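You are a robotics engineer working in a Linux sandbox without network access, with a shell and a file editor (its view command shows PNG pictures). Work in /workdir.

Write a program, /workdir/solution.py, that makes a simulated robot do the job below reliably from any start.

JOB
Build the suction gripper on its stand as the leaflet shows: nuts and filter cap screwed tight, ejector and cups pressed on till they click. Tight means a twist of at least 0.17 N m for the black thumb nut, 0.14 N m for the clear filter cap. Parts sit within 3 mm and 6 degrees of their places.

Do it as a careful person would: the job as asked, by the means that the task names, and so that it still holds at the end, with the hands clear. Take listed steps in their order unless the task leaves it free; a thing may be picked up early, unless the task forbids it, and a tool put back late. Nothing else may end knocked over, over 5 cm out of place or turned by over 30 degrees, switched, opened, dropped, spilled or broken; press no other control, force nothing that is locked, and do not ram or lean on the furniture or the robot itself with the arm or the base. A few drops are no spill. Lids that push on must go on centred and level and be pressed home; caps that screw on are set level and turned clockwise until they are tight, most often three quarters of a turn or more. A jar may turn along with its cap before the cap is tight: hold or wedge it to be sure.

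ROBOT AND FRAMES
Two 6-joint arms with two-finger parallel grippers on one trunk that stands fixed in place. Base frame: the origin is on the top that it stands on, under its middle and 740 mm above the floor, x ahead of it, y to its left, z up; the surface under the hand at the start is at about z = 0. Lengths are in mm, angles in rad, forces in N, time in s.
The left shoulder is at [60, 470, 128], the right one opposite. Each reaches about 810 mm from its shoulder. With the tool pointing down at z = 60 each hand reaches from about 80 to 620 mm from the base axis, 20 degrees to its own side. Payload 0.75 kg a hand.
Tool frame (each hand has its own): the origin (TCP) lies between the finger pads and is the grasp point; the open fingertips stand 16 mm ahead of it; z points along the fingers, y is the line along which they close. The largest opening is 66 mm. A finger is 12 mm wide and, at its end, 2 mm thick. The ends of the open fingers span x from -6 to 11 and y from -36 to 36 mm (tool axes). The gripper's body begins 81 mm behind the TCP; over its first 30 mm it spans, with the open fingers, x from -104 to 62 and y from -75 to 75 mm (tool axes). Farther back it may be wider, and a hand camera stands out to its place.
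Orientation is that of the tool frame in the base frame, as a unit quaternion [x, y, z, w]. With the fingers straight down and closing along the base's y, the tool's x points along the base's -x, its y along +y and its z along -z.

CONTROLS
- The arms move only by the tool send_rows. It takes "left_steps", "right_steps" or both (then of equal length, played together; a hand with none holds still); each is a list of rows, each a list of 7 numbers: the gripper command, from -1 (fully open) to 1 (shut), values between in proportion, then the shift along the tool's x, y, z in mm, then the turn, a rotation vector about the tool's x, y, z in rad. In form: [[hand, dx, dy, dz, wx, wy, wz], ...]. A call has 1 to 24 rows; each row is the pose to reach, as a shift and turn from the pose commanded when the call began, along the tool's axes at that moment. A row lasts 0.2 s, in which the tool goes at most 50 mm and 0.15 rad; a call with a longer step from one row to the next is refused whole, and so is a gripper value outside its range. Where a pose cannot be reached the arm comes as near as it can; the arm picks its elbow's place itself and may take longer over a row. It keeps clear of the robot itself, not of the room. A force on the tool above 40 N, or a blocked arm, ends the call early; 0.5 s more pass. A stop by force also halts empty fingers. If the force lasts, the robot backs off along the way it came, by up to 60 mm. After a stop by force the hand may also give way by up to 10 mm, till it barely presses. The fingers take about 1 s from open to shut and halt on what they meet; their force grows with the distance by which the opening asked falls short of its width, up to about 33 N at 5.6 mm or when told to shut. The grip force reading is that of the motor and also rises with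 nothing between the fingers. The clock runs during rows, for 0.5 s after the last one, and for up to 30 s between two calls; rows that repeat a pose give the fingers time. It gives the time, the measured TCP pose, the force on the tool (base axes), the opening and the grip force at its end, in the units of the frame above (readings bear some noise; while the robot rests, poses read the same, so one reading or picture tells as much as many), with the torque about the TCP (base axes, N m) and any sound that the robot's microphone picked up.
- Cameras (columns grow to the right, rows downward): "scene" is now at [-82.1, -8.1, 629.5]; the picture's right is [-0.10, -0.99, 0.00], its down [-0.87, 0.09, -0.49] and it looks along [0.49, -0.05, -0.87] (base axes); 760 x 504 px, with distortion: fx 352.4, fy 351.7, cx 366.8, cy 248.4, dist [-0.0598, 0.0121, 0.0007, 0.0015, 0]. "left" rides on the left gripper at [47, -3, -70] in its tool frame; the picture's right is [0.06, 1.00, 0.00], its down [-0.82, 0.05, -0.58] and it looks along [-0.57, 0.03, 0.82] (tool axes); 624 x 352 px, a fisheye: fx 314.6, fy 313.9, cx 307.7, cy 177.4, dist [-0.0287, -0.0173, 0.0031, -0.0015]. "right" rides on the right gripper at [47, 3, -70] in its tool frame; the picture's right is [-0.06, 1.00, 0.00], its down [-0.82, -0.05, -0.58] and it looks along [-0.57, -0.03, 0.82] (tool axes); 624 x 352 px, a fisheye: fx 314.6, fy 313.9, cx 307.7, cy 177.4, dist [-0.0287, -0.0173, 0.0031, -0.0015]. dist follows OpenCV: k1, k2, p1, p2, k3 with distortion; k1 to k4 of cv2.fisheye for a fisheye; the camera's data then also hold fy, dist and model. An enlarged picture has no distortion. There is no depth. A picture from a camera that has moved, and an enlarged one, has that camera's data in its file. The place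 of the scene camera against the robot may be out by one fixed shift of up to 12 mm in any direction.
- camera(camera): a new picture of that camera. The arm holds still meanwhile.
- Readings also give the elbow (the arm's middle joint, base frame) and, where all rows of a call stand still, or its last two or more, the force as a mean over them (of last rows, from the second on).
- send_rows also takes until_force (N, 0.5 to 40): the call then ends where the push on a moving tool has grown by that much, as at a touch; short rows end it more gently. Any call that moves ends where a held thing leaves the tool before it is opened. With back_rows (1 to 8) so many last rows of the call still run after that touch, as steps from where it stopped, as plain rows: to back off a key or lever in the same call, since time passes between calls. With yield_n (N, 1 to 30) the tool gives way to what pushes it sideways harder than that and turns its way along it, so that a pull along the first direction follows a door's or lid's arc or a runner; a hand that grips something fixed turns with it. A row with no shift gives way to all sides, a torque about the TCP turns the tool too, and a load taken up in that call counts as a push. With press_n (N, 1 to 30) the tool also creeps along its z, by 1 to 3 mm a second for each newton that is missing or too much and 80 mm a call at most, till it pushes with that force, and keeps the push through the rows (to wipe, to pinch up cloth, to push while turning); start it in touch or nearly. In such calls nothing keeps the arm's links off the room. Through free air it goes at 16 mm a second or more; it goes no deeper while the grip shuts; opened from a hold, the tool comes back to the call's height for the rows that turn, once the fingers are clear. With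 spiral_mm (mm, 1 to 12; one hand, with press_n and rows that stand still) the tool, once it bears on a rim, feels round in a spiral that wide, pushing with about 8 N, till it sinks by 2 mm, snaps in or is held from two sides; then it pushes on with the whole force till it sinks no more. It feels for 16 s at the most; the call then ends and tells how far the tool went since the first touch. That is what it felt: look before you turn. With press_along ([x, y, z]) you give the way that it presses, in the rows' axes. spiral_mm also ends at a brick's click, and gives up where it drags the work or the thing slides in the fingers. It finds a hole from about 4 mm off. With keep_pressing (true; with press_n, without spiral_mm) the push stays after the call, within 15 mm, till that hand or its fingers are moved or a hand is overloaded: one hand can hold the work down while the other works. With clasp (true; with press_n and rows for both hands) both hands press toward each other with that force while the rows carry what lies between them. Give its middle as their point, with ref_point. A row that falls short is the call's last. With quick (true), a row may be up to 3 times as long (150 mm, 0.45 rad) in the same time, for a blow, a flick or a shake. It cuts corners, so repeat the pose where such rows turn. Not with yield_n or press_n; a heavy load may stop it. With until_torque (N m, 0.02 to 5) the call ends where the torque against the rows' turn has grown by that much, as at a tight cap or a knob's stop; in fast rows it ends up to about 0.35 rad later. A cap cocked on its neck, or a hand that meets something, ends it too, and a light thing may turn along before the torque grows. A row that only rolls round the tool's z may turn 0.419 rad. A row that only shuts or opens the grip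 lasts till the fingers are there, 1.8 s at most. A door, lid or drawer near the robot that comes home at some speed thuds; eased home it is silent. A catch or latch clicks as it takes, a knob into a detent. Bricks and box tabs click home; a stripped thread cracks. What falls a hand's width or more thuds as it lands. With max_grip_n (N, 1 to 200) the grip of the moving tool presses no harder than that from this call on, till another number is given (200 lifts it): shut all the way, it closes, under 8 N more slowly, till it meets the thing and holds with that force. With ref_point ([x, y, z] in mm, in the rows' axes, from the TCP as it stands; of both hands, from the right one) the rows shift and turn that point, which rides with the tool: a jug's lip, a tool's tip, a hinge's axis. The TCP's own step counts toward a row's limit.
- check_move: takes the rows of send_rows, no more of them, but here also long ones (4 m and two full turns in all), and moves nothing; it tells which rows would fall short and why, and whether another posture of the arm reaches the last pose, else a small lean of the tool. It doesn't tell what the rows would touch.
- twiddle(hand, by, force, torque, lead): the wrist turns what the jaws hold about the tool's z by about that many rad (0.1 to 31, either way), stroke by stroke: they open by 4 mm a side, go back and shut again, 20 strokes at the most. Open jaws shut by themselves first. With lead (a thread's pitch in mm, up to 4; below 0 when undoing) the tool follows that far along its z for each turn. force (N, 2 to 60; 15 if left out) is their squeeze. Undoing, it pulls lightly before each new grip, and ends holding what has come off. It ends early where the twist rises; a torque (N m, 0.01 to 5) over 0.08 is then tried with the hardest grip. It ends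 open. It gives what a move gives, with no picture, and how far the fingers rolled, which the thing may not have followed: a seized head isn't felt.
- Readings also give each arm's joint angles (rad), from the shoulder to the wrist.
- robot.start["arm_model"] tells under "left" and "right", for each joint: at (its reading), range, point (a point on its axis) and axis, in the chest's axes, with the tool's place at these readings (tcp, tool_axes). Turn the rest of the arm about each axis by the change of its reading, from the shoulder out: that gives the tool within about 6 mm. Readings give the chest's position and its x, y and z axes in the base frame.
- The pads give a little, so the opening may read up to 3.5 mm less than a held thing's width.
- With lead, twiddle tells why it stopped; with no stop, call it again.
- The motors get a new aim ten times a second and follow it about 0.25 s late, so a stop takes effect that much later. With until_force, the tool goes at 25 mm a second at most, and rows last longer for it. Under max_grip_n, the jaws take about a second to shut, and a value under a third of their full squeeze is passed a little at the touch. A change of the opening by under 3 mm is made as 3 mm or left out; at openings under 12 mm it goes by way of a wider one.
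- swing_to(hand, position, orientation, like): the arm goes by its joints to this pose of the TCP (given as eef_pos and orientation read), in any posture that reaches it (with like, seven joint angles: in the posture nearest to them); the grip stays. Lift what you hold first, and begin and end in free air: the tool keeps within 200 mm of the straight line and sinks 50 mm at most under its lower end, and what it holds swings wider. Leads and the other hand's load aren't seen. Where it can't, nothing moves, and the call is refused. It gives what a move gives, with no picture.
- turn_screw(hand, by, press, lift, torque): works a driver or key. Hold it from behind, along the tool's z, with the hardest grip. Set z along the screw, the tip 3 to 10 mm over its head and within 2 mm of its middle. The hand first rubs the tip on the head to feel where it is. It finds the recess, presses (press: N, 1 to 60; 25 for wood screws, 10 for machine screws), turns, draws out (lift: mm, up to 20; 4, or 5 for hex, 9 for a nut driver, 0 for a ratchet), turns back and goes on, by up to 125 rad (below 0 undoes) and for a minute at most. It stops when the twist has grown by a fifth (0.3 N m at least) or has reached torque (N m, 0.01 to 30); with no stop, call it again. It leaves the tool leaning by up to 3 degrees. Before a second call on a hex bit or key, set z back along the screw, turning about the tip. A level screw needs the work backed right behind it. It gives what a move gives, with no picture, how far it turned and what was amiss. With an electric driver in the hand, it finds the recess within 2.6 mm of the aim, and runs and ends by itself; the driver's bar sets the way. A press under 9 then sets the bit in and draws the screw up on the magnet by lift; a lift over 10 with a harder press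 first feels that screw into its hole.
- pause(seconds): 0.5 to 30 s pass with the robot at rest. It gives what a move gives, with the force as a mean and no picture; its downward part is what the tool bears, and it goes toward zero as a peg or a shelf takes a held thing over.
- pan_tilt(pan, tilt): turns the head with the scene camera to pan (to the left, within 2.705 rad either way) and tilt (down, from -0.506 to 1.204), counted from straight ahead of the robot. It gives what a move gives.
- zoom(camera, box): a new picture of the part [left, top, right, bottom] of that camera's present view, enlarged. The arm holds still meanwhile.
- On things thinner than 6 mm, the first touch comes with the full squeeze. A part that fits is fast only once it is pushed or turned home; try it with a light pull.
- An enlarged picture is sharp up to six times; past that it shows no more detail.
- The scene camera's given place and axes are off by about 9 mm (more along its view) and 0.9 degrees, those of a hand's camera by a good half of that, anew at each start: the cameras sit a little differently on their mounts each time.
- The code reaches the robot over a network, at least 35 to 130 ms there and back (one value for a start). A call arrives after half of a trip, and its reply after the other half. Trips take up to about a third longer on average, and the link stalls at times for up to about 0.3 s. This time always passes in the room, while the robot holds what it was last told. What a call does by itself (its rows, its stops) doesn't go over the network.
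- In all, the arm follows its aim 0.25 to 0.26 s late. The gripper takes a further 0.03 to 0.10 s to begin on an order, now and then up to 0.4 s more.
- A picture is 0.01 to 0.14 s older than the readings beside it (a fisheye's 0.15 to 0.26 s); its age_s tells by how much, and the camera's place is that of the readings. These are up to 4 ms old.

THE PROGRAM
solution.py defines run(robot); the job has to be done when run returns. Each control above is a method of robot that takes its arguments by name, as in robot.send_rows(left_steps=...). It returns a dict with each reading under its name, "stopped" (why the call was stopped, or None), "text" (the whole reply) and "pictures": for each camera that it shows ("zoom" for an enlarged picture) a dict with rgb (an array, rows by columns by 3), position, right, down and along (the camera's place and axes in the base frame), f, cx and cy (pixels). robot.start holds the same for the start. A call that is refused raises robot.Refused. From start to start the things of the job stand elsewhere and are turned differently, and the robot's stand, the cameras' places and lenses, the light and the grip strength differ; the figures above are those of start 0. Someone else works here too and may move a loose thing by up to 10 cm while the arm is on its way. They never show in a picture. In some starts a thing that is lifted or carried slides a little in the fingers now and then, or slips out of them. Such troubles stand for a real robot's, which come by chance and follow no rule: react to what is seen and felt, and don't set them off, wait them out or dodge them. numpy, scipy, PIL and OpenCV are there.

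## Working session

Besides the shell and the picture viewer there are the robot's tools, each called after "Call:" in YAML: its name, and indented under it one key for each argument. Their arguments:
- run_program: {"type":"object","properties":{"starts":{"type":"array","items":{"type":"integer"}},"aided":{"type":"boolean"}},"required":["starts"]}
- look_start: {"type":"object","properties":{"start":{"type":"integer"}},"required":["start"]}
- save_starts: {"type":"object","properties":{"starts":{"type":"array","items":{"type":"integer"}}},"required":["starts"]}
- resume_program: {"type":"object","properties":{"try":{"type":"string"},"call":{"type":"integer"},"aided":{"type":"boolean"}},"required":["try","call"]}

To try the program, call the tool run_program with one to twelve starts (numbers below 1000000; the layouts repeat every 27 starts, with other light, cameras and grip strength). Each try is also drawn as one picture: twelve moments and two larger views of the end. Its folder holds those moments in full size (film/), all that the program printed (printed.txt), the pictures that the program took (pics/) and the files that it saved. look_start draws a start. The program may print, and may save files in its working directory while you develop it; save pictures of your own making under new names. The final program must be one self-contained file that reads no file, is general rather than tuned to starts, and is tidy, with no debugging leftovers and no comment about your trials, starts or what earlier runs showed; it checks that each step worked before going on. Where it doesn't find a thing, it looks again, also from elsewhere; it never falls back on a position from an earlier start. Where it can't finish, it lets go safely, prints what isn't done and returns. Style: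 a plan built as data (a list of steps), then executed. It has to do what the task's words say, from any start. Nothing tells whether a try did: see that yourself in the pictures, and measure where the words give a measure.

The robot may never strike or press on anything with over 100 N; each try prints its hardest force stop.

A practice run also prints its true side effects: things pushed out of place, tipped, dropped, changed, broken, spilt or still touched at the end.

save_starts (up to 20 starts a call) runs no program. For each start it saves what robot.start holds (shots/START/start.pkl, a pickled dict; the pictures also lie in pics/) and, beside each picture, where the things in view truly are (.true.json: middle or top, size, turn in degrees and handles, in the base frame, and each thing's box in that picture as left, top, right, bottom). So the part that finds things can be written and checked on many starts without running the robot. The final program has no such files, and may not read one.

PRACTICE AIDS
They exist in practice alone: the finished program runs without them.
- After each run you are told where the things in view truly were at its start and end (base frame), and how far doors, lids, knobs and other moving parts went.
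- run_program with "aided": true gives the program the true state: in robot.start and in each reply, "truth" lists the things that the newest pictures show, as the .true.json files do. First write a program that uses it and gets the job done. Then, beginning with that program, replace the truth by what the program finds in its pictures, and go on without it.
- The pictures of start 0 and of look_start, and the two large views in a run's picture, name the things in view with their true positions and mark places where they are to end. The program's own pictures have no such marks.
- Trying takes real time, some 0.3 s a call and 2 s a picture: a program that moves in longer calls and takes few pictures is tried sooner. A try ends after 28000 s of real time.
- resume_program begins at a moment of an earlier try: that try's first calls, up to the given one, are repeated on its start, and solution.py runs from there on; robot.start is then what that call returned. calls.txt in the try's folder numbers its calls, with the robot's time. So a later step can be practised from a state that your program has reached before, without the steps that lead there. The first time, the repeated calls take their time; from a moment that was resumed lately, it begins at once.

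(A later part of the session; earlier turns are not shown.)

Call:
resume_program:
  try: "014_start3"
  call: 56

```text
start 3: the program ran to its end; ended at 322 s after 119 calls; force stops 0; side effects: none; picture: runs/016_start3/film.png
truly, at the start (base frame, mm): blue manifold middle [75.0, 235.0, 23.0], turned -104.0 degrees; keeper plate middle [227.0, 306.0, 16.0], turned -127.0 degrees; white filter middle [330.0, -162.0, 11.0], turned 82.0 degrees; brass plunger middle [95.0, -42.0, 28.0], turned -163.0 degrees; brass plunger middle [395.0, -219.0, 28.0], turned -71.0 degrees; brass plunger middle [46.0, -66.0, 28.0], turned 167.0 degrees; brass plunger middle [297.0, -463.0, 28.0], turned -155.0 degrees; black thumb nut middle [272.0, -187.0, 8.0], turned -147.0 degrees; black thumb nut middle [382.0, -459.0, 8.0], turned 170.0 degrees; clear filter cap middle [348.0, -21.0, 18.0], turned 131.0 degrees; vacuum ejector middle [84.0, -302.0, 9.0], turned -20.0 degrees; red suction cup middle [130.0, -138.0, 10.0], turned 104.0 degrees; red suction cup middle [286.0, -355.0, 10.0], turned -11.0 degrees; red suction cup middle [187.0, -176.0, 10.0], turned 40.0 degrees; red suction cup middle [333.0, -417.0, 24.0], turned 24.0 degrees; leaflet middle [520.0, 101.0, 133.0], turned -88.0 degrees
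truly, at the end (base frame, mm): blue manifold middle [245.0, -22.0, 51.0], turned -90.0 degrees; keeper plate middle [227.0, 306.0, 16.0], turned -127.0 degrees; white filter middle [330.0, -162.0, 11.0], turned 82.0 degrees; brass plunger middle [261.0, -3.0, 64.0], turned -11.0 degrees; brass plunger middle [261.0, 46.0, 64.0], turned -178.0 degrees; brass plunger middle [181.0, 10.0, 11.0], turned -53.0 degrees; brass plunger middle [229.0, 46.0, 64.0], turned 13.0 degrees; black thumb nut middle [272.0, -187.0, 8.0], turned -147.0 degrees; black thumb nut middle [382.0, -459.0, 8.0], turned 170.0 degrees; clear filter cap middle [348.0, -21.0, 18.0], turned 131.0 degrees; vacuum ejector middle [84.0, -302.0, 9.0], turned -20.0 degrees; red suction cup middle [130.0, -138.0, 10.0], turned 104.0 degrees; red suction cup middle [286.0, -355.0, 10.0], turned -11.0 degrees; red suction cup middle [187.0, -176.0, 10.0], turned 40.0 degrees; red suction cup middle [333.0, -417.0, 24.0], turned 24.0 degrees; leaflet middle [520.0, 101.0, 133.0], turned -88.0 degrees
  File "solution.py", line 1660, in run
    try: _run(R)
         ~~~~^^^
  File "solution.py", line 1588, in run
    getattr(builder, action)(*arguments)
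    ~~~~~~~~~~~~~~~~~~~~~~~~^^^^^^^^^^^^
  File "solution.py", line 1537, in put
    return self.insert(move.arm, seat, move.destination)
           ~~~~~~~~~~~^^^^^^^^^^^^^^^^^^^^^^^^^^^^^^^^^^
  File "solution.py", line 1559, in insert
    self.spot(view, part)
    ~~~~~~~~~^^^^^^^^^^^^
  File "solution.py", line 1406, in spot
    raise Trouble(f"the {thing.kind.name} isn't where it was")
<run_path>.Trouble: the plunger isn't where it was
```

```bash
cd /workdir; ls; ls src tools exp runs; wc -l src/*; cat build.sh; cat runs/016_start3/log.txt | cut -c1-400 | head -150
```

```text
build.sh
exp
pics
runs
shots
solution.py
src
start0
tools
exp:
base0.py
e1.py
e10.py
e2.py
e3.py
e4.py
e5.py
e6.py
e7.py
e8.py
e9.py

runs:
001_start0
003_start0
004_start0
004_start4
004_start5
005_start0
005_start4
006_start0
007_start0
008_start0
009_start0
010_start0
011_start0
011_start4
011_start9
012_start0
013_start0
013_start1
013_start11
013_start12
013_start13
013_start2
013_start3
013_start4
013_start5
013_start6
013_start8
013_start9
014_start0
014_start3
015_start0
016_start3

src:
00_head.py
10_geometry.py
20_solids.py
25_drawings.py
30_views.py
35_things.py
40_arm.py
45_grips.py
50_cell.py
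60_plan.py
dev.py
kin0.py

tools:
a1.py
a2.py
a3.py
c1.pkl
c1.py
c2.py
f1.py
f2.py
f3.py
g1.py
g2.py
j1.py
lib.py
m1.py
m2.pkl
m2.py
m3.py
m4.py
m5.py
m6.py
m7.py
m8.py
m9.py
measure.py
mont.py
p1.py
rec.py
   17 src/00_head.py
   92 src/10_geometry.py
  177 src/20_solids.py
   78 src/25_drawings.py
  266 src/30_views.py
  240 src/35_things.py
  225 src/40_arm.py
  160 src/45_grips.py
  213 src/50_cell.py
  102 src/60_plan.py
   70 src/dev.py
   42 src/kin0.py
 1682 total
#!/bin/bash
# build.sh [run step]  -> development solution.py
cd /workdir
{ for f in src/[0-9][0-9]_*.py; do cat $f; echo; echo; done; if [ -n "$1" ]; then echo "_RESUME = ('$1', $2)"; else echo "_RESUME = None"; fi; cat src/dev.py; cat ${EXTRA:-/dev/null}; } > solution.py
python3 -c "import ast;ast.parse(open('/workdir/solution.py').read())" && python3 -m pyflakes solution.py 2>/dev/null | head
[56 0s c0] STEP 3 put Seat(part='plunger', place=(-68.0, 16.0, 8), depth=12)
[56 0s c1]  plan right 0.41 [ 394. -218.   27.] final w 9.60 tilts [0, 0]
[57 72s c2]   move left cost 0.99 [380. 430. 250.] [-1.4  5.3  2.5 -0.3 -0.   0.1]
[58 76s c2]   move right cost 0.48 [ 396. -217.   97.] [-0.4  3.2  2.3  0.2 -0.2 -0.2]
[59 76s c2]   localise 0.85 ['manifo', 'stand', 'long t'] [ 0.7  2.6  2.   0.3 -0.1 -0.1]
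[59 76s c2]   refind plunger [0.57] [ 2.  -1.6 -0.5  0.4 -0.5  0. ]
[60 78s c2]    settle [ 0.3 -0.1  0.3  0.   0.1 -0.2]
[61 78s c2]   refind plunger [0.68] [-0.   0.1  0.2  0.1  0.3  0. ]
[62 80s c2]   at grip [-0.8 -2.3 -1.5 -0.5  0.3  0.1]
[64 82s c2]   shut 8.80 32.30 [-1.  -2.8 -1.9 -0.5  0.4  0.2]
[67 84s c2]   refind plunger [0.64] [-1.  -0.6 -0.4 -0.1  0.1 -0. ]
[68 89s c2]   move right cost 1.98 [261.  46. 118.] [-0.6  1.7 -1.  -0.3 -0.4 -0.1]
[69 89s c2]   localise 0.84 ['manifo', 'stand', 'wide t', 'long t'] [-3.2  1.9  2.4 -0.3  0.1  0.1]
[69 89s c2]   refind plunger [0.61] [-0.1 -0.4 -0.8 -0.3  0.1 -0. ]
[69 89s c2]   line up [-4.3  2.7 42.4 -0.8 -0.1  0. ]
[70 91s c2]    settle [ 0.2  0.2  2.   0.2  0.  -0.1]
[71 91s c3]   localise 0.90 ['manifo', 'stand', 'wide t', 'long t'] [ 0.   0.6  0.6 -0.   0.2  0. ]
[71 91s c3]   refind plunger [0.58] [ 0.1  0.3  0.6  0.2 -0.1 -0. ]
[71 91s c3]   line up [-0.5  1.1 24.6  0.5  0.1 -0. ]
[72 94s c3]    settle [ 0.3 -0.5 -0.8 -0.3 -0.1 -0. ]
[73 96s c3]    settle [ 0.3  0.1  0.1  0.2 -0.2 -0. ]
[74 96s c3]   localise 0.90 ['manifo', 'stand', 'wide t', 'long t'] [ 0.  -0.2 -0.   0.  -0.   0. ]
[74 96s c3]   refind plunger [0.58] [-0.   0.1  0.1 -0.1  0.1  0. ]
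[74 96s c3]   line up [ 0.  -0.  22.1  0.1 -0.1 -0. ]
[75 98s c3]   near [ 1.6  0.3 13.5 -0.3 -0.  -0.2] [0.0, 0.9, 0.3]
[76 98s c3]   localise 0.90 ['manifo', 'stand', 'wide t', 'long t'] [ 0.3 -0.1 -0.8 -0.1  0.   0. ]
[76 98s c3]   refind plunger [0.58] [ 0.  -0.2 -0.3  0.2  0.  -0. ]
[76 98s c3]   seen [ 1.  -0.1 12.1 -0.1  0.1  0. ]
[77 116s c3] TEXT send_rows the right tool went since the first touch: [-1.5, 1.5, -1.1]
[77 116s c3]   sunk [-0.1  1.9 -0.7  0.  -0.9 -1.1] [3.7, 2.9, 8.8]
[78 116s c3]   localise 0.91 ['manifo', 'stand', 'wide t', 'long t'] [-0.1 -0.6  0.2  0.1 -0.1 -0.1]
[78 116s c4]   refind plunger [0.58] [ 0.2 -0.8  1.1 -2.3 -0.4 -0. ]
[78 116s c4]   seen [ 0.2 -0.3  0.  -1.9 -1.3  0. ]
[81 120s c4]   localise 0.81 ['manifo', 'stand', 'wide t', 'long t'] [ 0.  -0.  -0.6  0.  -0.1  0. ]
[81 120s c4]   refind plunger [0.55] [-0.2 -0.2 -0.4 -0.  -0.1 -0. ]
[81 120s c4]   seated [-0.2 -0.2 -0.4 -0.  -0.1 -0. ]
[81 120s c4] STEP 4 put Seat(part='plunger', place=(-18.0, 16.0, 8), depth=12)
[81 120s c4]  plan left 0.43 [ 94. -42.  27.] final w 9.60 tilts [7, 7]
[82 126s c5]   move right cost 1.89 [ 380. -400.  250.] [-5.   5.1 -2.5 -0.2  0.4  0.6]
[83 131s c5]   move left cost 1.17 [ 98. -42.  97.] [ 2.5  0.2 -0.8  0.2 -0.4  0.5]
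[84 131s c5]   localise 0.76 ['manifo', 'stand', 'wide t', 'long t', 'keeper'] [ 0.4 -0.1  1.8  0.3  0.2 -0. ]
[84 131s c5]   refind plunger [0.58] [-0.5  0.  -0.4 -0.  -0.6  0. ]
[85 134s c5]    settle [-0.2 -0.1 -0.1  0.2  0.1  0. ]
[86 134s c5]   refind plunger [0.59] [ 0.5  0.3 -0.2  0.2  0.4  0. ]
[87 136s c5]   at grip [-0.5 -0.7  0.1 -0.1 -0.4 -0.3]
[89 138s c5]   shut 8.60 31.40 [-1.8  0.1 -1.2  0.2 -0.1 -0.4]
[92 140s c5]   refind plunger [0.6] [ 0.3  0.2  0.1  0.3 -0.  -0. ]
[94 148s c5]   move left cost 3.15 [259.  -2. 118.] [ 0.6  1.7 -0.4  0.2 -0.3  0.2]
[95 148s c6]   localise 0.89 ['manifo', 'stand', 'wide t', 'long t', 'keeper'] [ 1.   0.2  1.8 -0.3 -0.  -0.1]
[95 148s c6]   refind plunger [0.55] [-0.4  0.3 -1.6 -0.3 -0.8 -0. ]
[95 148s c6]   line up [ 1.5  3.7 41.8 -0.2 -1.2 -0. ]
[96 151s c6]    settle [-0.2 -0.9  1.  -0.2  0.1 -0.1]
[97 153s c6]    settle [-0.3  1.  -1.6  0.3  0.3  0.1]
[98 156s c6]    settle [ 0.2 -0.   0.6 -0.1  0.   0. ]
[99 156s c6]   localise 0.89 ['manifo', 'stand', 'keeper'] [-0.8 -0.3 -1.   0.1 -0.4 -0.1]
[99 156s c6]   refind plunger [0.56] [ 0.4 -0.2  1.3  0.2  0.6  0. ]
[99 156s c6]   line up [ 0.8  0.4 23.1  0.4  0.1 -0. ]
[100 158s c6]    settle [-1.1 -0.5 -0.5 -0.2 -0.1  0. ]
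[101 161s c6]    settle [-0.3 -0.4  0.7  0.   0.1  0.2]
[102 161s c6]   localise 0.89 ['manifo', 'stand', 'keeper'] [-0.6 -0.6  0.3 -0.  -0.1 -0. ]
[102 161s c6]   refind plunger [0.55] [ 0.  -0.   0.1 -0.   0.   0. ]
[102 161s c6]   line up [ 0.1 -0.3 22.8  0.2 -0.  -0. ]
[103 163s c6]   near [-1.  -1.1 13.3  0.1  0.1  0.1] [0.4, 0.2, 0.3]
[104 163s c6]   localise 0.88 ['manifo', 'stand', 'keeper'] [ 0.5  0.5 -0.6  0.1  0.7  0. ]
[104 163s c7]   refind plunger [0.53] [ 0.  -0.   0.1  0.1  0.1 -0. ]
[104 163s c7]   seen [ 0.6 -0.7 12.4  0.4  0.9  0. ]
[105 181s c7] TEXT send_rows the left tool went since the first touch: [2.0, 0.3, -0.8]
[105 181s c7]   sunk [ 1.1 -0.2 -0.8 -0.3  1.9 -2. ] [-6.7, 0.5, 10.7]
[106 181s c7]   localise 0.82 ['manifo', 'stand', 'keeper'] [-0.9  0.2 -0.5  0.2  0.1  0.3]
[106 181s c7]   refind plunger [0.52] [-0.6  0.4  1.   1.   1.4 -0. ]
[106 181s c7]   seen [-0.7  0.4 -0.2  1.2  3.4  0. ]
[109 185s c7]   localise 0.80 ['manifo', 'stand', 'wide t', 'long t', 'keeper'] [ 0.5 -0.4 -0.   0.   0.   0. ]
[109 185s c7]   refind plunger [0.41, 0.25] [ 0.1  0.1 -0.5  0.5  0.3 -0. ]
[109 185s c7]   seated [-0.1  0.3 -0.5  0.5  0.3 -0. ]
[109 185s c7] STEP 5 put Seat(part='plunger', place=(-68.0, -16.0, 8), depth=12)
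[109 185s c8]  plan right 0.46 [ 296. -462.   27.] final w 9.60 tilts [7, 7]
[111 194s c8]   move left cost 2.13 [380. 430. 250.] [ 2.3  5.2 -3.6 -0.2  0.   0.9]
[112 197s c8]   move right cost 0.63 [ 299. -462.   97.] [-5.   0.5 -0.7 -0.1  0.7 -0.2]
[113 197s c8]   localise 0.55 ['wide t', 'long t'] [ 1.6  1.4 -0.5 -0.2  0.4  0.3]
[113 197s c8]   refind plunger [0.55] [-0.9 -4.3 -0.3  0.4  0.4 -0. ]
[114 199s c8]    settle [-0.1  0.  -0.9 -0.   0.  -0. ]
[115 199s c8]   refind plunger [0.58] [ 0.2  0.2 -0.2  0.1  0.3  0. ]
[116 202s c8]   at grip [ 0.  -0.7  0.5 -0.  -0.2  0.2]
[118 203s c8]   shut 8.60 32.10 [-0.5 -2.1 -0.2 -0.4 -0.1  0.3]
[121 205s c8]   refind plunger [0.67] [-0.1 -0.1  0.8 -0.7 -0.6 -0. ]
[123 213s c8]   move right cost 1.83 [225.  48. 119.] [-6.4  0.8 -5.8 -0.7  0.2  0.8]
[124 213s c8]   localise 0.87 ['manifo', 'stand', 'keeper'] [ 0.1  0.2  1.7 -0.3  0.2  0.2]
[124 213s c9]   refind plunger [0.62] [-0.3  0.2 -0.7 -0.3 -0.1  0. ]
[124 213s c9]   line up [-7.4  1.6 36.9 -1.1  0.3  0. ]
[125 216s c9]    settle [ 1.5 -1.5 -0.  -0.3  0.1 -0.3]
[126 218s c9]    settle [ 0.1 -0.3 -0.5 -0.1  0.   0.1]
[127 218s c9]   localise 0.90 ['manifo', 'stand', 'keeper'] [ 0.1 -0.2  0.1  0.4  0.1 -0. ]
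[127 218s c9]   refind plunger [0.58] [ 0.4 -0.2  0.8  0.   0.1  0. ]
[127 218s c9]   line up [-0.2  0.3 22.3  0.5  0.2 -0. ]
[128 220s c9]   near [ 2.  -0.7 12.4 -0.2 -0.1 -0.2] [-0.5, -0.4, 4.2]
[129 220s c9]   localise 0.84 ['manifo', 'stand'] [ 0.  -0.1 -0.3 -0.  -0.  -0. ]
[129 220s c9]   refind plunger [0.59] [-0.   0.   0.1  0.   0.2  0. ]
[129 220s c9]   seen [ 1.7  0.  12.1  0.   0.1  0. ]
[130 230s c9] STOPPED send_rows stopped in row 3 (right hand): it sank and bears again, or is held from two sides; the commanded pose is now the measured one
[130 230s c9] TEXT send_rows the right tool went since the first touch: [-1.5, -2.1, -12.4] / stopped in row 3 (right hand): it sank and bears again, or is held from two sides; the commanded pose is now the measured one
[130 230s c9]   sunk [ 0.7 -2.4 -0.3  1.  -0.2  0.3] [1.5, 0.5, 1.3]
[131 230s c9]   localise 0.88 ['manifo', 'stand'] [-0.   0.9 -0.1 -0.1  0.   0.1]
[131 230s c9]   refind plunger [0.56] [-0.1  0.   0.3 -0.5  0.4  0. ]
[131 230s c9]   seen [-0.1 -0.2 -0.1  0.6  0.3 -0. ]
[134 234s c9]   localise 0.85 ['manifo', 'stand', 'wide t', 'keeper'] [ 0.1  0.7 -0.5 -0.3 -0.1 -0.1]
[134 234s c9]   refind plunger [0.46] [-0.1 -0.2 -0.4  0.4 -0.1 -0. ]
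[134 234s c10]   seated [-0.  -0.1 -0.4  0.4 -0.1 -0. ]
[134 234s c10] STEP 6 put Seat(part='plunger', place=(-18.0, -16.0, 8), depth=12)
[134 234s c10]  plan right 1.02 [ 45. -66.  27.] final w 9.60 tilts [22, 22]
[136 243s c10]   move right cost 3.17 [ 49. -69.  95.] [-2.1  1.5  5.4  1.1 -0.7  0.5]
[137 243s c10]   localise 0.69 ['manifo', 'stand', 'wide t', 'long t'] [ 1.  -3.9  1.8 -0.1  0.5  0. ]
[137 243s c10]   refind plunger [0.69] [-0.9  1.8 -0.1  0.  -0.2  0. ]
[138 245s c10]    settle [ 0.7 -0.3  0.5 -0.2  0.1 -0.2]
[139 245s c10]   refind plunger [0.67] [-0.1  0.1 -0.5 -0.   0.2  0. ]
[140 248s c10]   at grip [ 1.3  0.8  0.  -0.1  0.3 -0.2]
[142 249s c10]   shut 8.80 32.00 [ 1.4  0.6 -0.5 -0.1  0.3 -0.2]
[145 251s c10]   refind plunger [0.56] [ 1.5 -1.8  1.1 -4.6 -3.6 -0.1]
[147 260s c11]   move right cost 3.07 [224.  -3. 116.] [-3.3  2.3  5.8  0.7  0.   0.6]
[148 260s c11]   localise 0.83 ['manifo', 'stand', 'wide t', 'long t', 'keeper'] [1.9 0.5 1.5 0.1 0.1 0.4]
[148 260s c11]   refind plunger [0.52] [-0.7  0.1 -0.7  0.9  6.4  0.1]
[148 260s c11]   line up [-7.5  6.4 48.3  2.   6.5  0. ]
[149 262s c11]    settle [ 1.4 -0.8  0.2 -0.1  0.  -0.2]
[150 265s c11]    settle [ 0.3 -0.5 -0.  -0.2  0.1 -0.1]
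[151 265s c11]   localise 0.85 ['manifo', 'stand'] [ 0.8 -0.   0.3  0.2  0.1  0.1]
[151 265s c11]   refind plunger [0.52] [ 1.1 -0.2  1.5 -0.1 -4.  -0. ]
[151 265s c11]   line up [ 2.9  0.1 23.6  0.1 -3.8 -0. ]
[152 267s c11]    settle [ 0.5 -0.9  0.2  0.  -0.2 -0. ]
[153 270s c11]    settle [ 0.6  0.3 -1.  -0.1 -0.1  0.1]
[154 272s c11]    settle [-0.7  0.3  0.5  0.2  0.   0. ]
[155 274s c11]    settle [-0.4 -0.3 -0.6 -0.3  0.2 -0.2]
[156 274s c11]   localise 0.85 ['manifo', 'stand'] [-0.6  0.1  0.2 -0.1  0.1 -0. ]
[156 274s c11]   refind plunger [0.45, 0.47] [-0.1  1.3 -4.7  2.8 -1.8 -0. ]
[156 274s c11]   line up [-0.8  3.1 16.8  2.7 -1.6 -0. ]
[157 277s c11]    settle [ 0.8 -0.1  1.5 -0.  -0.   0. ]
[158 280s c11]    settle [ 0.8 -0.2  0.3 -0.1  0.1 -0. ]
[159 282s c11]    settle [ 0.4 -0.5 -1.2  0.2 -0.2 -0.2]
[160 284s c11]    settle [ 0.1  0.7 -0.1 -0.  -0.1 -0. ]
[161 284s c11]   localise 0.85 ['manifo', 'stand'] [ 0.1 -0.1 -0.2  0.  -0.1 -0. ]
[161 284s c11]   refind plunger [0.54] [ 0.6  0.2 -1.1  0.5 -1.6 -0. ]
[161 284s c12]   line up [ 0.9  1.5 20.4  0.6 -1.8 -0. ]
[162 287s c12]    settle [-0.5 -1.2  0.7  0.   0.1 -0.3]
[163 289s c12]    settle [ 0.3 -0.4 -2.2 -0.4  0.2  0. ]
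[164 292s c12]    settle [-0.  -0.2  0.7 -0.  -0.2  0.3]
[165 292s c12]   localise 0.85 ['manifo', 'stand'] [ 0.1  0.2  0.  -0.1 -0.1 -0. ]
[165 292s c12]   refind plunger [0.43, 0.46] [-1.4  0.5  3.5  2.4  5.9  0. ]
[165 292s c12]   line up [-4.8  2.7 25.9  2.6  5.7  0. ]
[166 294s c12]    settle [ 0.7 -0.3 -0.2 -0.2  0.  -0.5]
[167 296s c12]    settle [ 0.4 -0.7 -0.1 -0.  -0.1  0.1]
[168 299s c12]    settle [ 0.3 -0.2  0.1  0.2  0.3  0.2]
[169 301s c12]   near [ 2.5 -0.8 13.3 -0.3 -0.4 -0.4] [-0.5, -0.2, 0.3]
```

```bash
cd /workdir; cat src/10_geometry.py src/20_solids.py src/25_drawings.py
```

```text
# ---------------------------------------------------------------- rigid motions

UP = np.array([0.0, 0.0, 1.0])


def rot(vector):
    return cv2.Rodrigues(np.asarray(vector, float))[0]


def rot_x(angle):
    return rot([angle, 0.0, 0.0])


def rot_y(angle):
    return rot([0.0, angle, 0.0])


def rot_z(angle):
    return rot([0.0, 0.0, angle])


def turn_of(matrix):
    return Rotation.from_matrix(matrix[:3, :3]).as_rotvec()


def frame(turn=None, place=(0.0, 0.0, 0.0)):
    pose = np.eye(4)
    if turn is not None:
        pose[:3, :3] = turn
    pose[:3, 3] = place
    return pose


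def shift(x=0.0, y=0.0, z=0.0):
    return frame(None, (x, y, z))


def raised(poses, height):
    return shift(z=height) @ poses


def inverse(pose):
    return frame(pose[:3, :3].T, -pose[:3, :3].T @ pose[:3, 3])


def apply(pose, points):
    return np.asarray(points, float) @ pose[:3, :3].T + pose[:3, 3]


def nudged(pose, step):
    """The pose after a small shift and turn along its own axes."""
    return pose @ frame(rot(step[3:]), step[:3])


def offset(pose, origin):
    """Shift and turn from origin to pose, along the axes of origin."""
    relative = inverse(origin) @ pose
    return np.r_[relative[:3, 3], turn_of(relative)]


def gap(pose, origin):
    """Shift and turn from origin to pose, along the base's axes."""
    return np.r_[pose[:3, 3] - origin[:3, 3], turn_of(pose[:3, :3] @ origin[:3, :3].T)]


def unit(vectors):
    vectors = np.asarray(vectors, float)
    return vectors / np.maximum(np.linalg.norm(vectors, axis=-1, keepdims=True), 1e-9)


def norm(vector):
    return float(np.linalg.norm(vector))


def wrap(angle):
    return (angle + np.pi) % (2 * np.pi) - np.pi


def angle_between(a, b):
    return float(np.arccos(np.clip(unit(a) @ unit(b), -1, 1)))


def swing(a, b):
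    """The shortest turn that takes direction a to direction b."""
    axis = np.cross(a, b)
    if norm(axis) < 1e-9:
        axis = np.cross(a, [0.6, 0.8, 0.01])
    return rot(unit(axis) * angle_between(a, b))


def heading(vector):
    return float(np.arctan2(vector[1], vector[0]))
# ---------------------------------------------------------------- solids and their edges

PAINTS = ("plain", "red", "yellow", "blue", "pink", "dark", "light", "grey")


class Prism:
    """A convex solid, given by its corners."""

    def __init__(self, corners, paint="plain"):
        self.paint = PAINTS.index(paint)
        self.corners = np.array(corners, float)
        hull = ConvexHull(self.corners)
        planes = hull.equations
        self.planes = planes[np.unique(planes.round(3), axis=0, return_index=True)[1]]
        self.faces, self.lines = self.corners[hull.simplices], []
        for face, neighbours in enumerate(hull.neighbors):
            for other in neighbours[neighbours > face]:
                if planes[face, :3] @ planes[other, :3] < 0.97:
                    a, b = np.intersect1d(hull.simplices[face], hull.simplices[other])
                    self.lines.append((self.corners[a], self.corners[b], planes[face], planes[other]))

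    def edges(self, eye, step):
        for a, b, one, other in self.lines:
            facing = [plane[:3] @ eye + plane[3] > 0 for plane in (one, other)]
            if any(facing):
                yield line_edge(a, b, unit(one[:3] + other[:3]), step, 0 if all(facing) else self.paint)

    def hides(self, points, rays):
        height = points @ self.planes[:, :3].T + self.planes[:, 3]
        rate = rays @ self.planes[:, :3].T
        cut = -height / np.where(np.abs(rate) < 1e-9, 1e-9, rate)
        enter = np.where(rate <= -1e-9, cut, 0).max(1)
        return np.maximum(enter, 0) < np.where(rate > -1e-9, cut, 1).min(1)

    def skin(self, step):
        patches = []
        for face in self.faces:
            sides = np.linalg.norm(np.roll(face, 1, 0) - np.roll(face, -1, 0), axis=1)
            corner, a, b = np.roll(face, -sides.argmax(), 0)
            u, v = np.meshgrid(*[np.linspace(0, 1, int(norm(end - corner) / step) + 2) for end in (a, b)])
            inside = u + v < 1.001
            patches.append(corner + np.outer(u[inside], a - corner) + np.outer(v[inside], b - corner))
        return np.unique(np.vstack(patches).round(2), axis=0)


def block(x, y, z, paint="plain"):
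    return Prism([(a, b, c) for a in x for b in y for c in z], paint)


class Lathe:
    """A solid of revolution about an upright axis; its outline is a rising list of (radius, height)."""

    def __init__(self, outline, paint="plain", at=(0.0, 0.0)):
        self.paint = PAINTS.index(paint)
        self.outline = np.array(outline, float)
        self.at = np.r_[at, 0.0]
        low, high = self.outline[:-1], self.outline[1:]
        rising = high[:, 1] - low[:, 1] > 1e-3
        self.low, self.high = low[rising], high[rising]
        self.slope = (self.high[:, 0] - self.low[:, 0]) / (self.high[:, 1] - self.low[:, 1])
        along = unit(high - low)
        self.normals = np.vstack([[0, -1], np.c_[along[:, 1], -along[:, 0]], [0, 1]])

    def edges(self, eye, step):
        eye = eye - self.at
        for (radius, z), below, above in zip(self.outline, self.normals, self.normals[1:]):
            if below @ above < 0.9:
                points, tangents, radial = circle(radius, z, step)
                sight = eye - points
                facing = [(radial * sight).sum(1) * n[0] + sight[:, 2] * n[1] > 0 for n in (below, above)]
                out = unit(below + above)
                seen = facing[0] | facing[1]
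                paint = np.where(facing[0] & facing[1], 0, self.paint)
                yield points[seen] + self.at, tangents[seen], (radial * out[0] + UP * out[1])[seen], paint[seen]
        away, bearing = max(np.hypot(eye[0], eye[1]), 1e-6), heading(eye)
        for low, high, slope in zip(self.low, self.high, self.slope):
            cosine = (low[0] + slope * (eye[2] - low[1])) / away
            if abs(cosine) < 1:
                for side in (-1, 1):
                    angle = bearing + side * np.arccos(cosine)
                    radial = np.array([np.cos(angle), np.sin(angle), 0.0])
                    a, b = (self.at + radial * r + UP * z for r, z in (low, high))
                    yield line_edge(a, b, unit(radial - UP * slope), step, self.paint)

    def hides(self, points, rays):
        points = points - self.at
        climb = np.where(np.abs(rays[:, 2:]) < 1e-6, 1e-6, rays[:, 2:])
        a, b = (self.low[:, 1] - points[:, 2:]) / climb, (self.high[:, 1] - points[:, 2:]) / climb
        first, last = np.maximum(np.minimum(a, b), 0), np.minimum(np.maximum(a, b), 1)
        radius, growth = self.low[:, 0] + self.slope * (points[:, 2:] - self.low[:, 1]), self.slope * climb
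        square = (rays[:, :2] ** 2).sum(1)[:, None] - growth ** 2
        linear = (rays[:, :2] * points[:, :2]).sum(1)[:, None] - radius * growth
        fixed = (points[:, :2] ** 2).sum(1)[:, None] - radius ** 2
        nearest = np.clip(-linear / np.maximum(square, 1e-9), first, last)
        least = np.min([square * t * t + 2 * linear * t + fixed for t in (first, last, nearest)], 0)
        return ((least < 0) & (first < last)).any(1)

    def skin(self, step):
        rings = []
        closed = np.vstack([[0.5, self.outline[0, 1]], self.outline, [0.5, self.outline[-1, 1]]])
        for a, b in zip(closed, closed[1:]):
            for share in np.linspace(0, 1, int(norm(b - a) / step) + 1, endpoint=False):
                rings.append(circle(*(a + share * (b - a)), step)[0])
        return np.vstack(rings) + self.at


class Opening:
    """The rim of a round hole or a square pocket in a level face."""

    def __init__(self, at, size, paint="plain", facing=1):
        self.at, self.size, self.paint, self.facing = np.array(at, float), size, PAINTS.index(paint), facing

    def edges(self, eye, step):
        if (eye[2] - self.at[2]) * self.facing < 0.15 * norm(eye - self.at):
            return
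        lift = UP * self.facing * 0.3
        if np.isscalar(self.size):
            points, tangents, radial = circle(self.size, 0.0, step / 1.5)
            yield points + self.at, tangents, unit(lift - radial), np.full(len(points), self.paint)
        else:
            corners = np.array([[1, 1, 0], [-1, 1, 0], [-1, -1, 0], [1, -1, 0]]) * np.r_[self.size, 0]
            for a, b in zip(corners, np.roll(corners, -1, 0)):
                yield line_edge(a + self.at, b + self.at, unit(lift - unit(a + b)), step, self.paint)


def circle(radius, z, step):
    angles = np.linspace(0, 2 * np.pi, max(8, int(2 * np.pi * radius / step)), endpoint=False)
    radial = np.c_[np.cos(angles), np.sin(angles), np.zeros(len(angles))]
    return radial * radius + UP * z, np.c_[-radial[:, 1], radial[:, 0], radial[:, 2]], radial


def line_edge(a, b, out, step, paint):
    count = max(1, int(norm(b - a) / step))
    shares = (np.arange(count)[:, None] + 0.5) / count
    return a + shares * (b - a), np.tile(unit(b - a), (count, 1)), np.tile(out, (count, 1)), np.full(count, paint)


class Shape:
    """A rigid thing made of solids and openings; its rough solids take up room, but their edges aren't sought."""

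    def __init__(self, *pieces, rough=(), spacing=2.5):
        self.pieces = pieces
        self.solids = [piece for piece in (*pieces, *rough) if not isinstance(piece, Opening)]
        self.skin = np.vstack([solid.skin(spacing) for solid in self.solids])
        self.dots = np.vstack([solid.skin(2.5 * spacing) for solid in self.solids])
        self.low, self.high = self.skin.min(0), self.skin.max(0)
        self.middle = (self.low + self.high) / 2
        self.radius = float(np.linalg.norm(self.skin - self.middle, axis=1).max())

    def edges(self, eye, step):
        """Points, tangents, outward directions and paints of the edges that face the eye."""
        found = [edge for piece in self.pieces for edge in piece.edges(eye, step)]
        return [np.concatenate(column) for column in zip(*found)]

    def hides(self, points, eye):
        rays = eye - points
        share = np.clip(((self.middle - points) * rays).sum(1) / (rays ** 2).sum(1), 0, 1)
        near = np.linalg.norm(points + share[:, None] * rays - self.middle, axis=1) < self.radius + 1
        hidden = np.zeros(len(points), bool)
        if near.any():
            hidden[near] = np.any([solid.hides(points[near], rays[near]) for solid in self.solids], 0)
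        return hidden


class Body:
    """A shape at a pose."""

    def __init__(self, shape, pose):
        self.shape, self.pose = shape, pose

    @property
    def middle(self):
        return apply(self.pose, self.shape.middle)

    @property
    def skin(self):
        return apply(self.pose, self.shape.skin)
# ---------------------------------------------------------------- drawings (mm; z is up as built)

PIN_PLACES = ((-43.0, 0.0), (81.0, -20.0))
STUD_PLACES = ((-104.0, 0.0), (18.0, 0.0))
PLUNGER_PLACES = ((-68.0, 16.0), (-18.0, 16.0), (-68.0, -16.0), (-18.0, -16.0))
BOSS_PLACE, POCKET_PLACE = (101.0, 0.0), (59.0, 5.0)
STAND_TOP = 28.0

STAND = Shape(
    block((-108, 107), (-45, 45), (0, 10.6), "grey"),
    block((-93, -23), (-24, 24), (10.6, 27), "light"),
    block((47, 97), (-27, 24), (10.6, 27), "light"),
    block((-130.6, 130.2), (-13, 13), (0, 2.3), "grey"),
    *[Lathe([(3, 27), (3, 40.2), (1.3, 43)], at=place) for place in PIN_PLACES])
MANIFOLD = Shape(
    block((-121, 121), (-28, 28), (0, 20), "blue"),
    Lathe([(12, 20), (12, 27), (11, 28), (3, 28), (3, 37.5), (1.6, 40)], at=BOSS_PLACE),
    *[Lathe([(7, 20), (7, 23), (3, 23), (3, 44), (2, 46)], at=place) for place in STUD_PLACES],
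    *[Opening((*place, 20), 5.35) for place in PLUNGER_PLACES],
    *[Opening((*place, 20), 3.5) for place in PIN_PLACES],
    Opening((*POCKET_PLACE, 20), (5.4, 12.4)))
KEEPER = Shape(
    block((-74, 74), (-26, 26), (0, 8), "light"),
    *[Opening((x, y, 8), 5.5) for x in (-25, 25) for y in (-16, 16)],
    *[Opening((x, 0, 8), 3.5) for x in (-61, 61)])
KEEPER_REST = Shape(block((-60, 60), (-17, 17), (0, 12), "pink"))
LONG_TRAY = Shape(
    block((-120, 120), (-30, 30), (0, 14), "pink"),
    Opening((-2, 0, 14), 8.0), Opening((100, 5, 14), (6.0, 13.0)))
WIDE_TRAY = Shape(
    block((-95, 95), (-45, 45), (0, 18), "pink"),
    *[Opening((x, y, 18), radius) for x in (-69, -23, 23, 69) for y, radius in ((24, 8.0), (-24, 5.7))])
PLUNGER = Shape(
    Lathe([(4.2, 0), (5, 1), (5, 12), (8, 12), (8, 15), (5, 15), (5, 29)], "yellow"),
    Lathe([(4.8, 29), (4.8, 42)]),
    Lathe([(5, 42), (5, 44.5), (3, 46), (3, 52.7), (1.6, 55)], "yellow"))
NUT = Shape(Lathe([(7, 0), (7, 5), (11.7, 5), (11.7, 15)], "dark"),
            Opening((0, 0, 15), 4.0), Opening((0, 0, 0), 4.0, facing=-1))
FILTER = Shape(Lathe([(7, 0), (7, 22)], "light"), Opening((0, 0, 22), 3.5), Opening((0, 0, 0), 3.5, facing=-1))
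CAP = Shape(Lathe([(16.2, 0), (16.2, 12)], "dark"), Lathe([(15.3, 12), (15.3, 36)], "grey"),
            Opening((0, 0, 0), 12.5, facing=-1))
CUP = Shape(Lathe([(7, 0), (7, 11), (10.5, 14), (8.1, 17), (10.5, 20), (8.1, 22.5), (11, 27)], "red"),
            Opening((0, 0, 0), 3.2, facing=-1))
EJECTOR = Shape(
    block((-9, 9), (-20, 20), (8, 37), "grey"), block((-5, 5), (-7, 17), (0, 8), "dark"),
    Lathe([(6.9, 37), (6.9, 55.5)], "yellow", at=(0, 9.7)),
    Lathe([(5.2, 37), (5.2, 44), (4.3, 44), (4.3, 53)], at=(0, -10.7)),
    Lathe([(4.6, 53), (4.6, 56)], "blue", at=(0, -10.7)))
LEAFLET = Shape(Prism([(x, y, z) for x in (-210, 210) for y, z in ((0, 0), (146, 265), (193, 0))], "light"), spacing=3)
ARM_BASE = Shape(
    Prism([(a * x, b * y, z) for x, y in ((101.6, 42.1), (42.1, 101.6))
           for a in (-1, 1) for b in (-1, 1) for z in (0, 7.5)], "dark"),
    block((-140, -60), (-55.3, 55.3), (0, 7.5), "dark"),
    rough=[Lathe([(68, 7), (68, 128)]), block((-200, -62), (-47, 47), (0, 70))], spacing=3)
MAST = Shape(
    Lathe([(54, 0), (54, 12)], at=(4, 0)), block((-42, 46), (-42, 42), (0, 70)),
    Prism([(x, y, z) for x, z in ((-40, 70), (30, 70), (-125, 420), (-60, 420)) for y in (-24, 24)]), spacing=3)


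@functools.cache
def hand_shape(opening):
    """A hand in its tool frame, with its fingers so many mm apart."""
    blade = [(x, y, z) for z, xs, ys in ((16, (-1.6, 8.5), (0, 1.5)), (-25, (-16.5, 16.5), (4.3, 19.3)))
             for x in xs for y in ys]
    root = [(x, y, z) for z, half, outer in ((-24, 16.5, 20), (-38, 24, 29), (-81, 30, 29))
            for x in (-half, half) for y in (4.5, outer)]
    blades, roots = ([Prism([(x, side * (y + opening / 2), z) for x, y, z in corners], "dark") for side in (-1, 1)]
                     for corners in (blade, root))
    spur = Prism([(x, y, z) for x, z in ((-102, -96), (-64, -114), (-73, -134), (-111, -117)) for y in (-21, 21)])
    palm = [block((-28, 28), (-66, 66), (-105, -81)), block((-32, 32), (-32, 32), (-200, -105)), spur]
    return Shape(*blades, rough=[*roots, *palm], spacing=16)


@functools.cache
def hand_points(opening):
    """Points on the fingers' blades, and on the rest of the hand with its camera."""
    solids = [*hand_shape(opening).solids, block((32, 62), (-14, 14), (-105, -62))]
    return [np.vstack([solid.skin(step) for solid in group]) for group, step in ((solids[:2], 5), (solids[2:], 18))]
```

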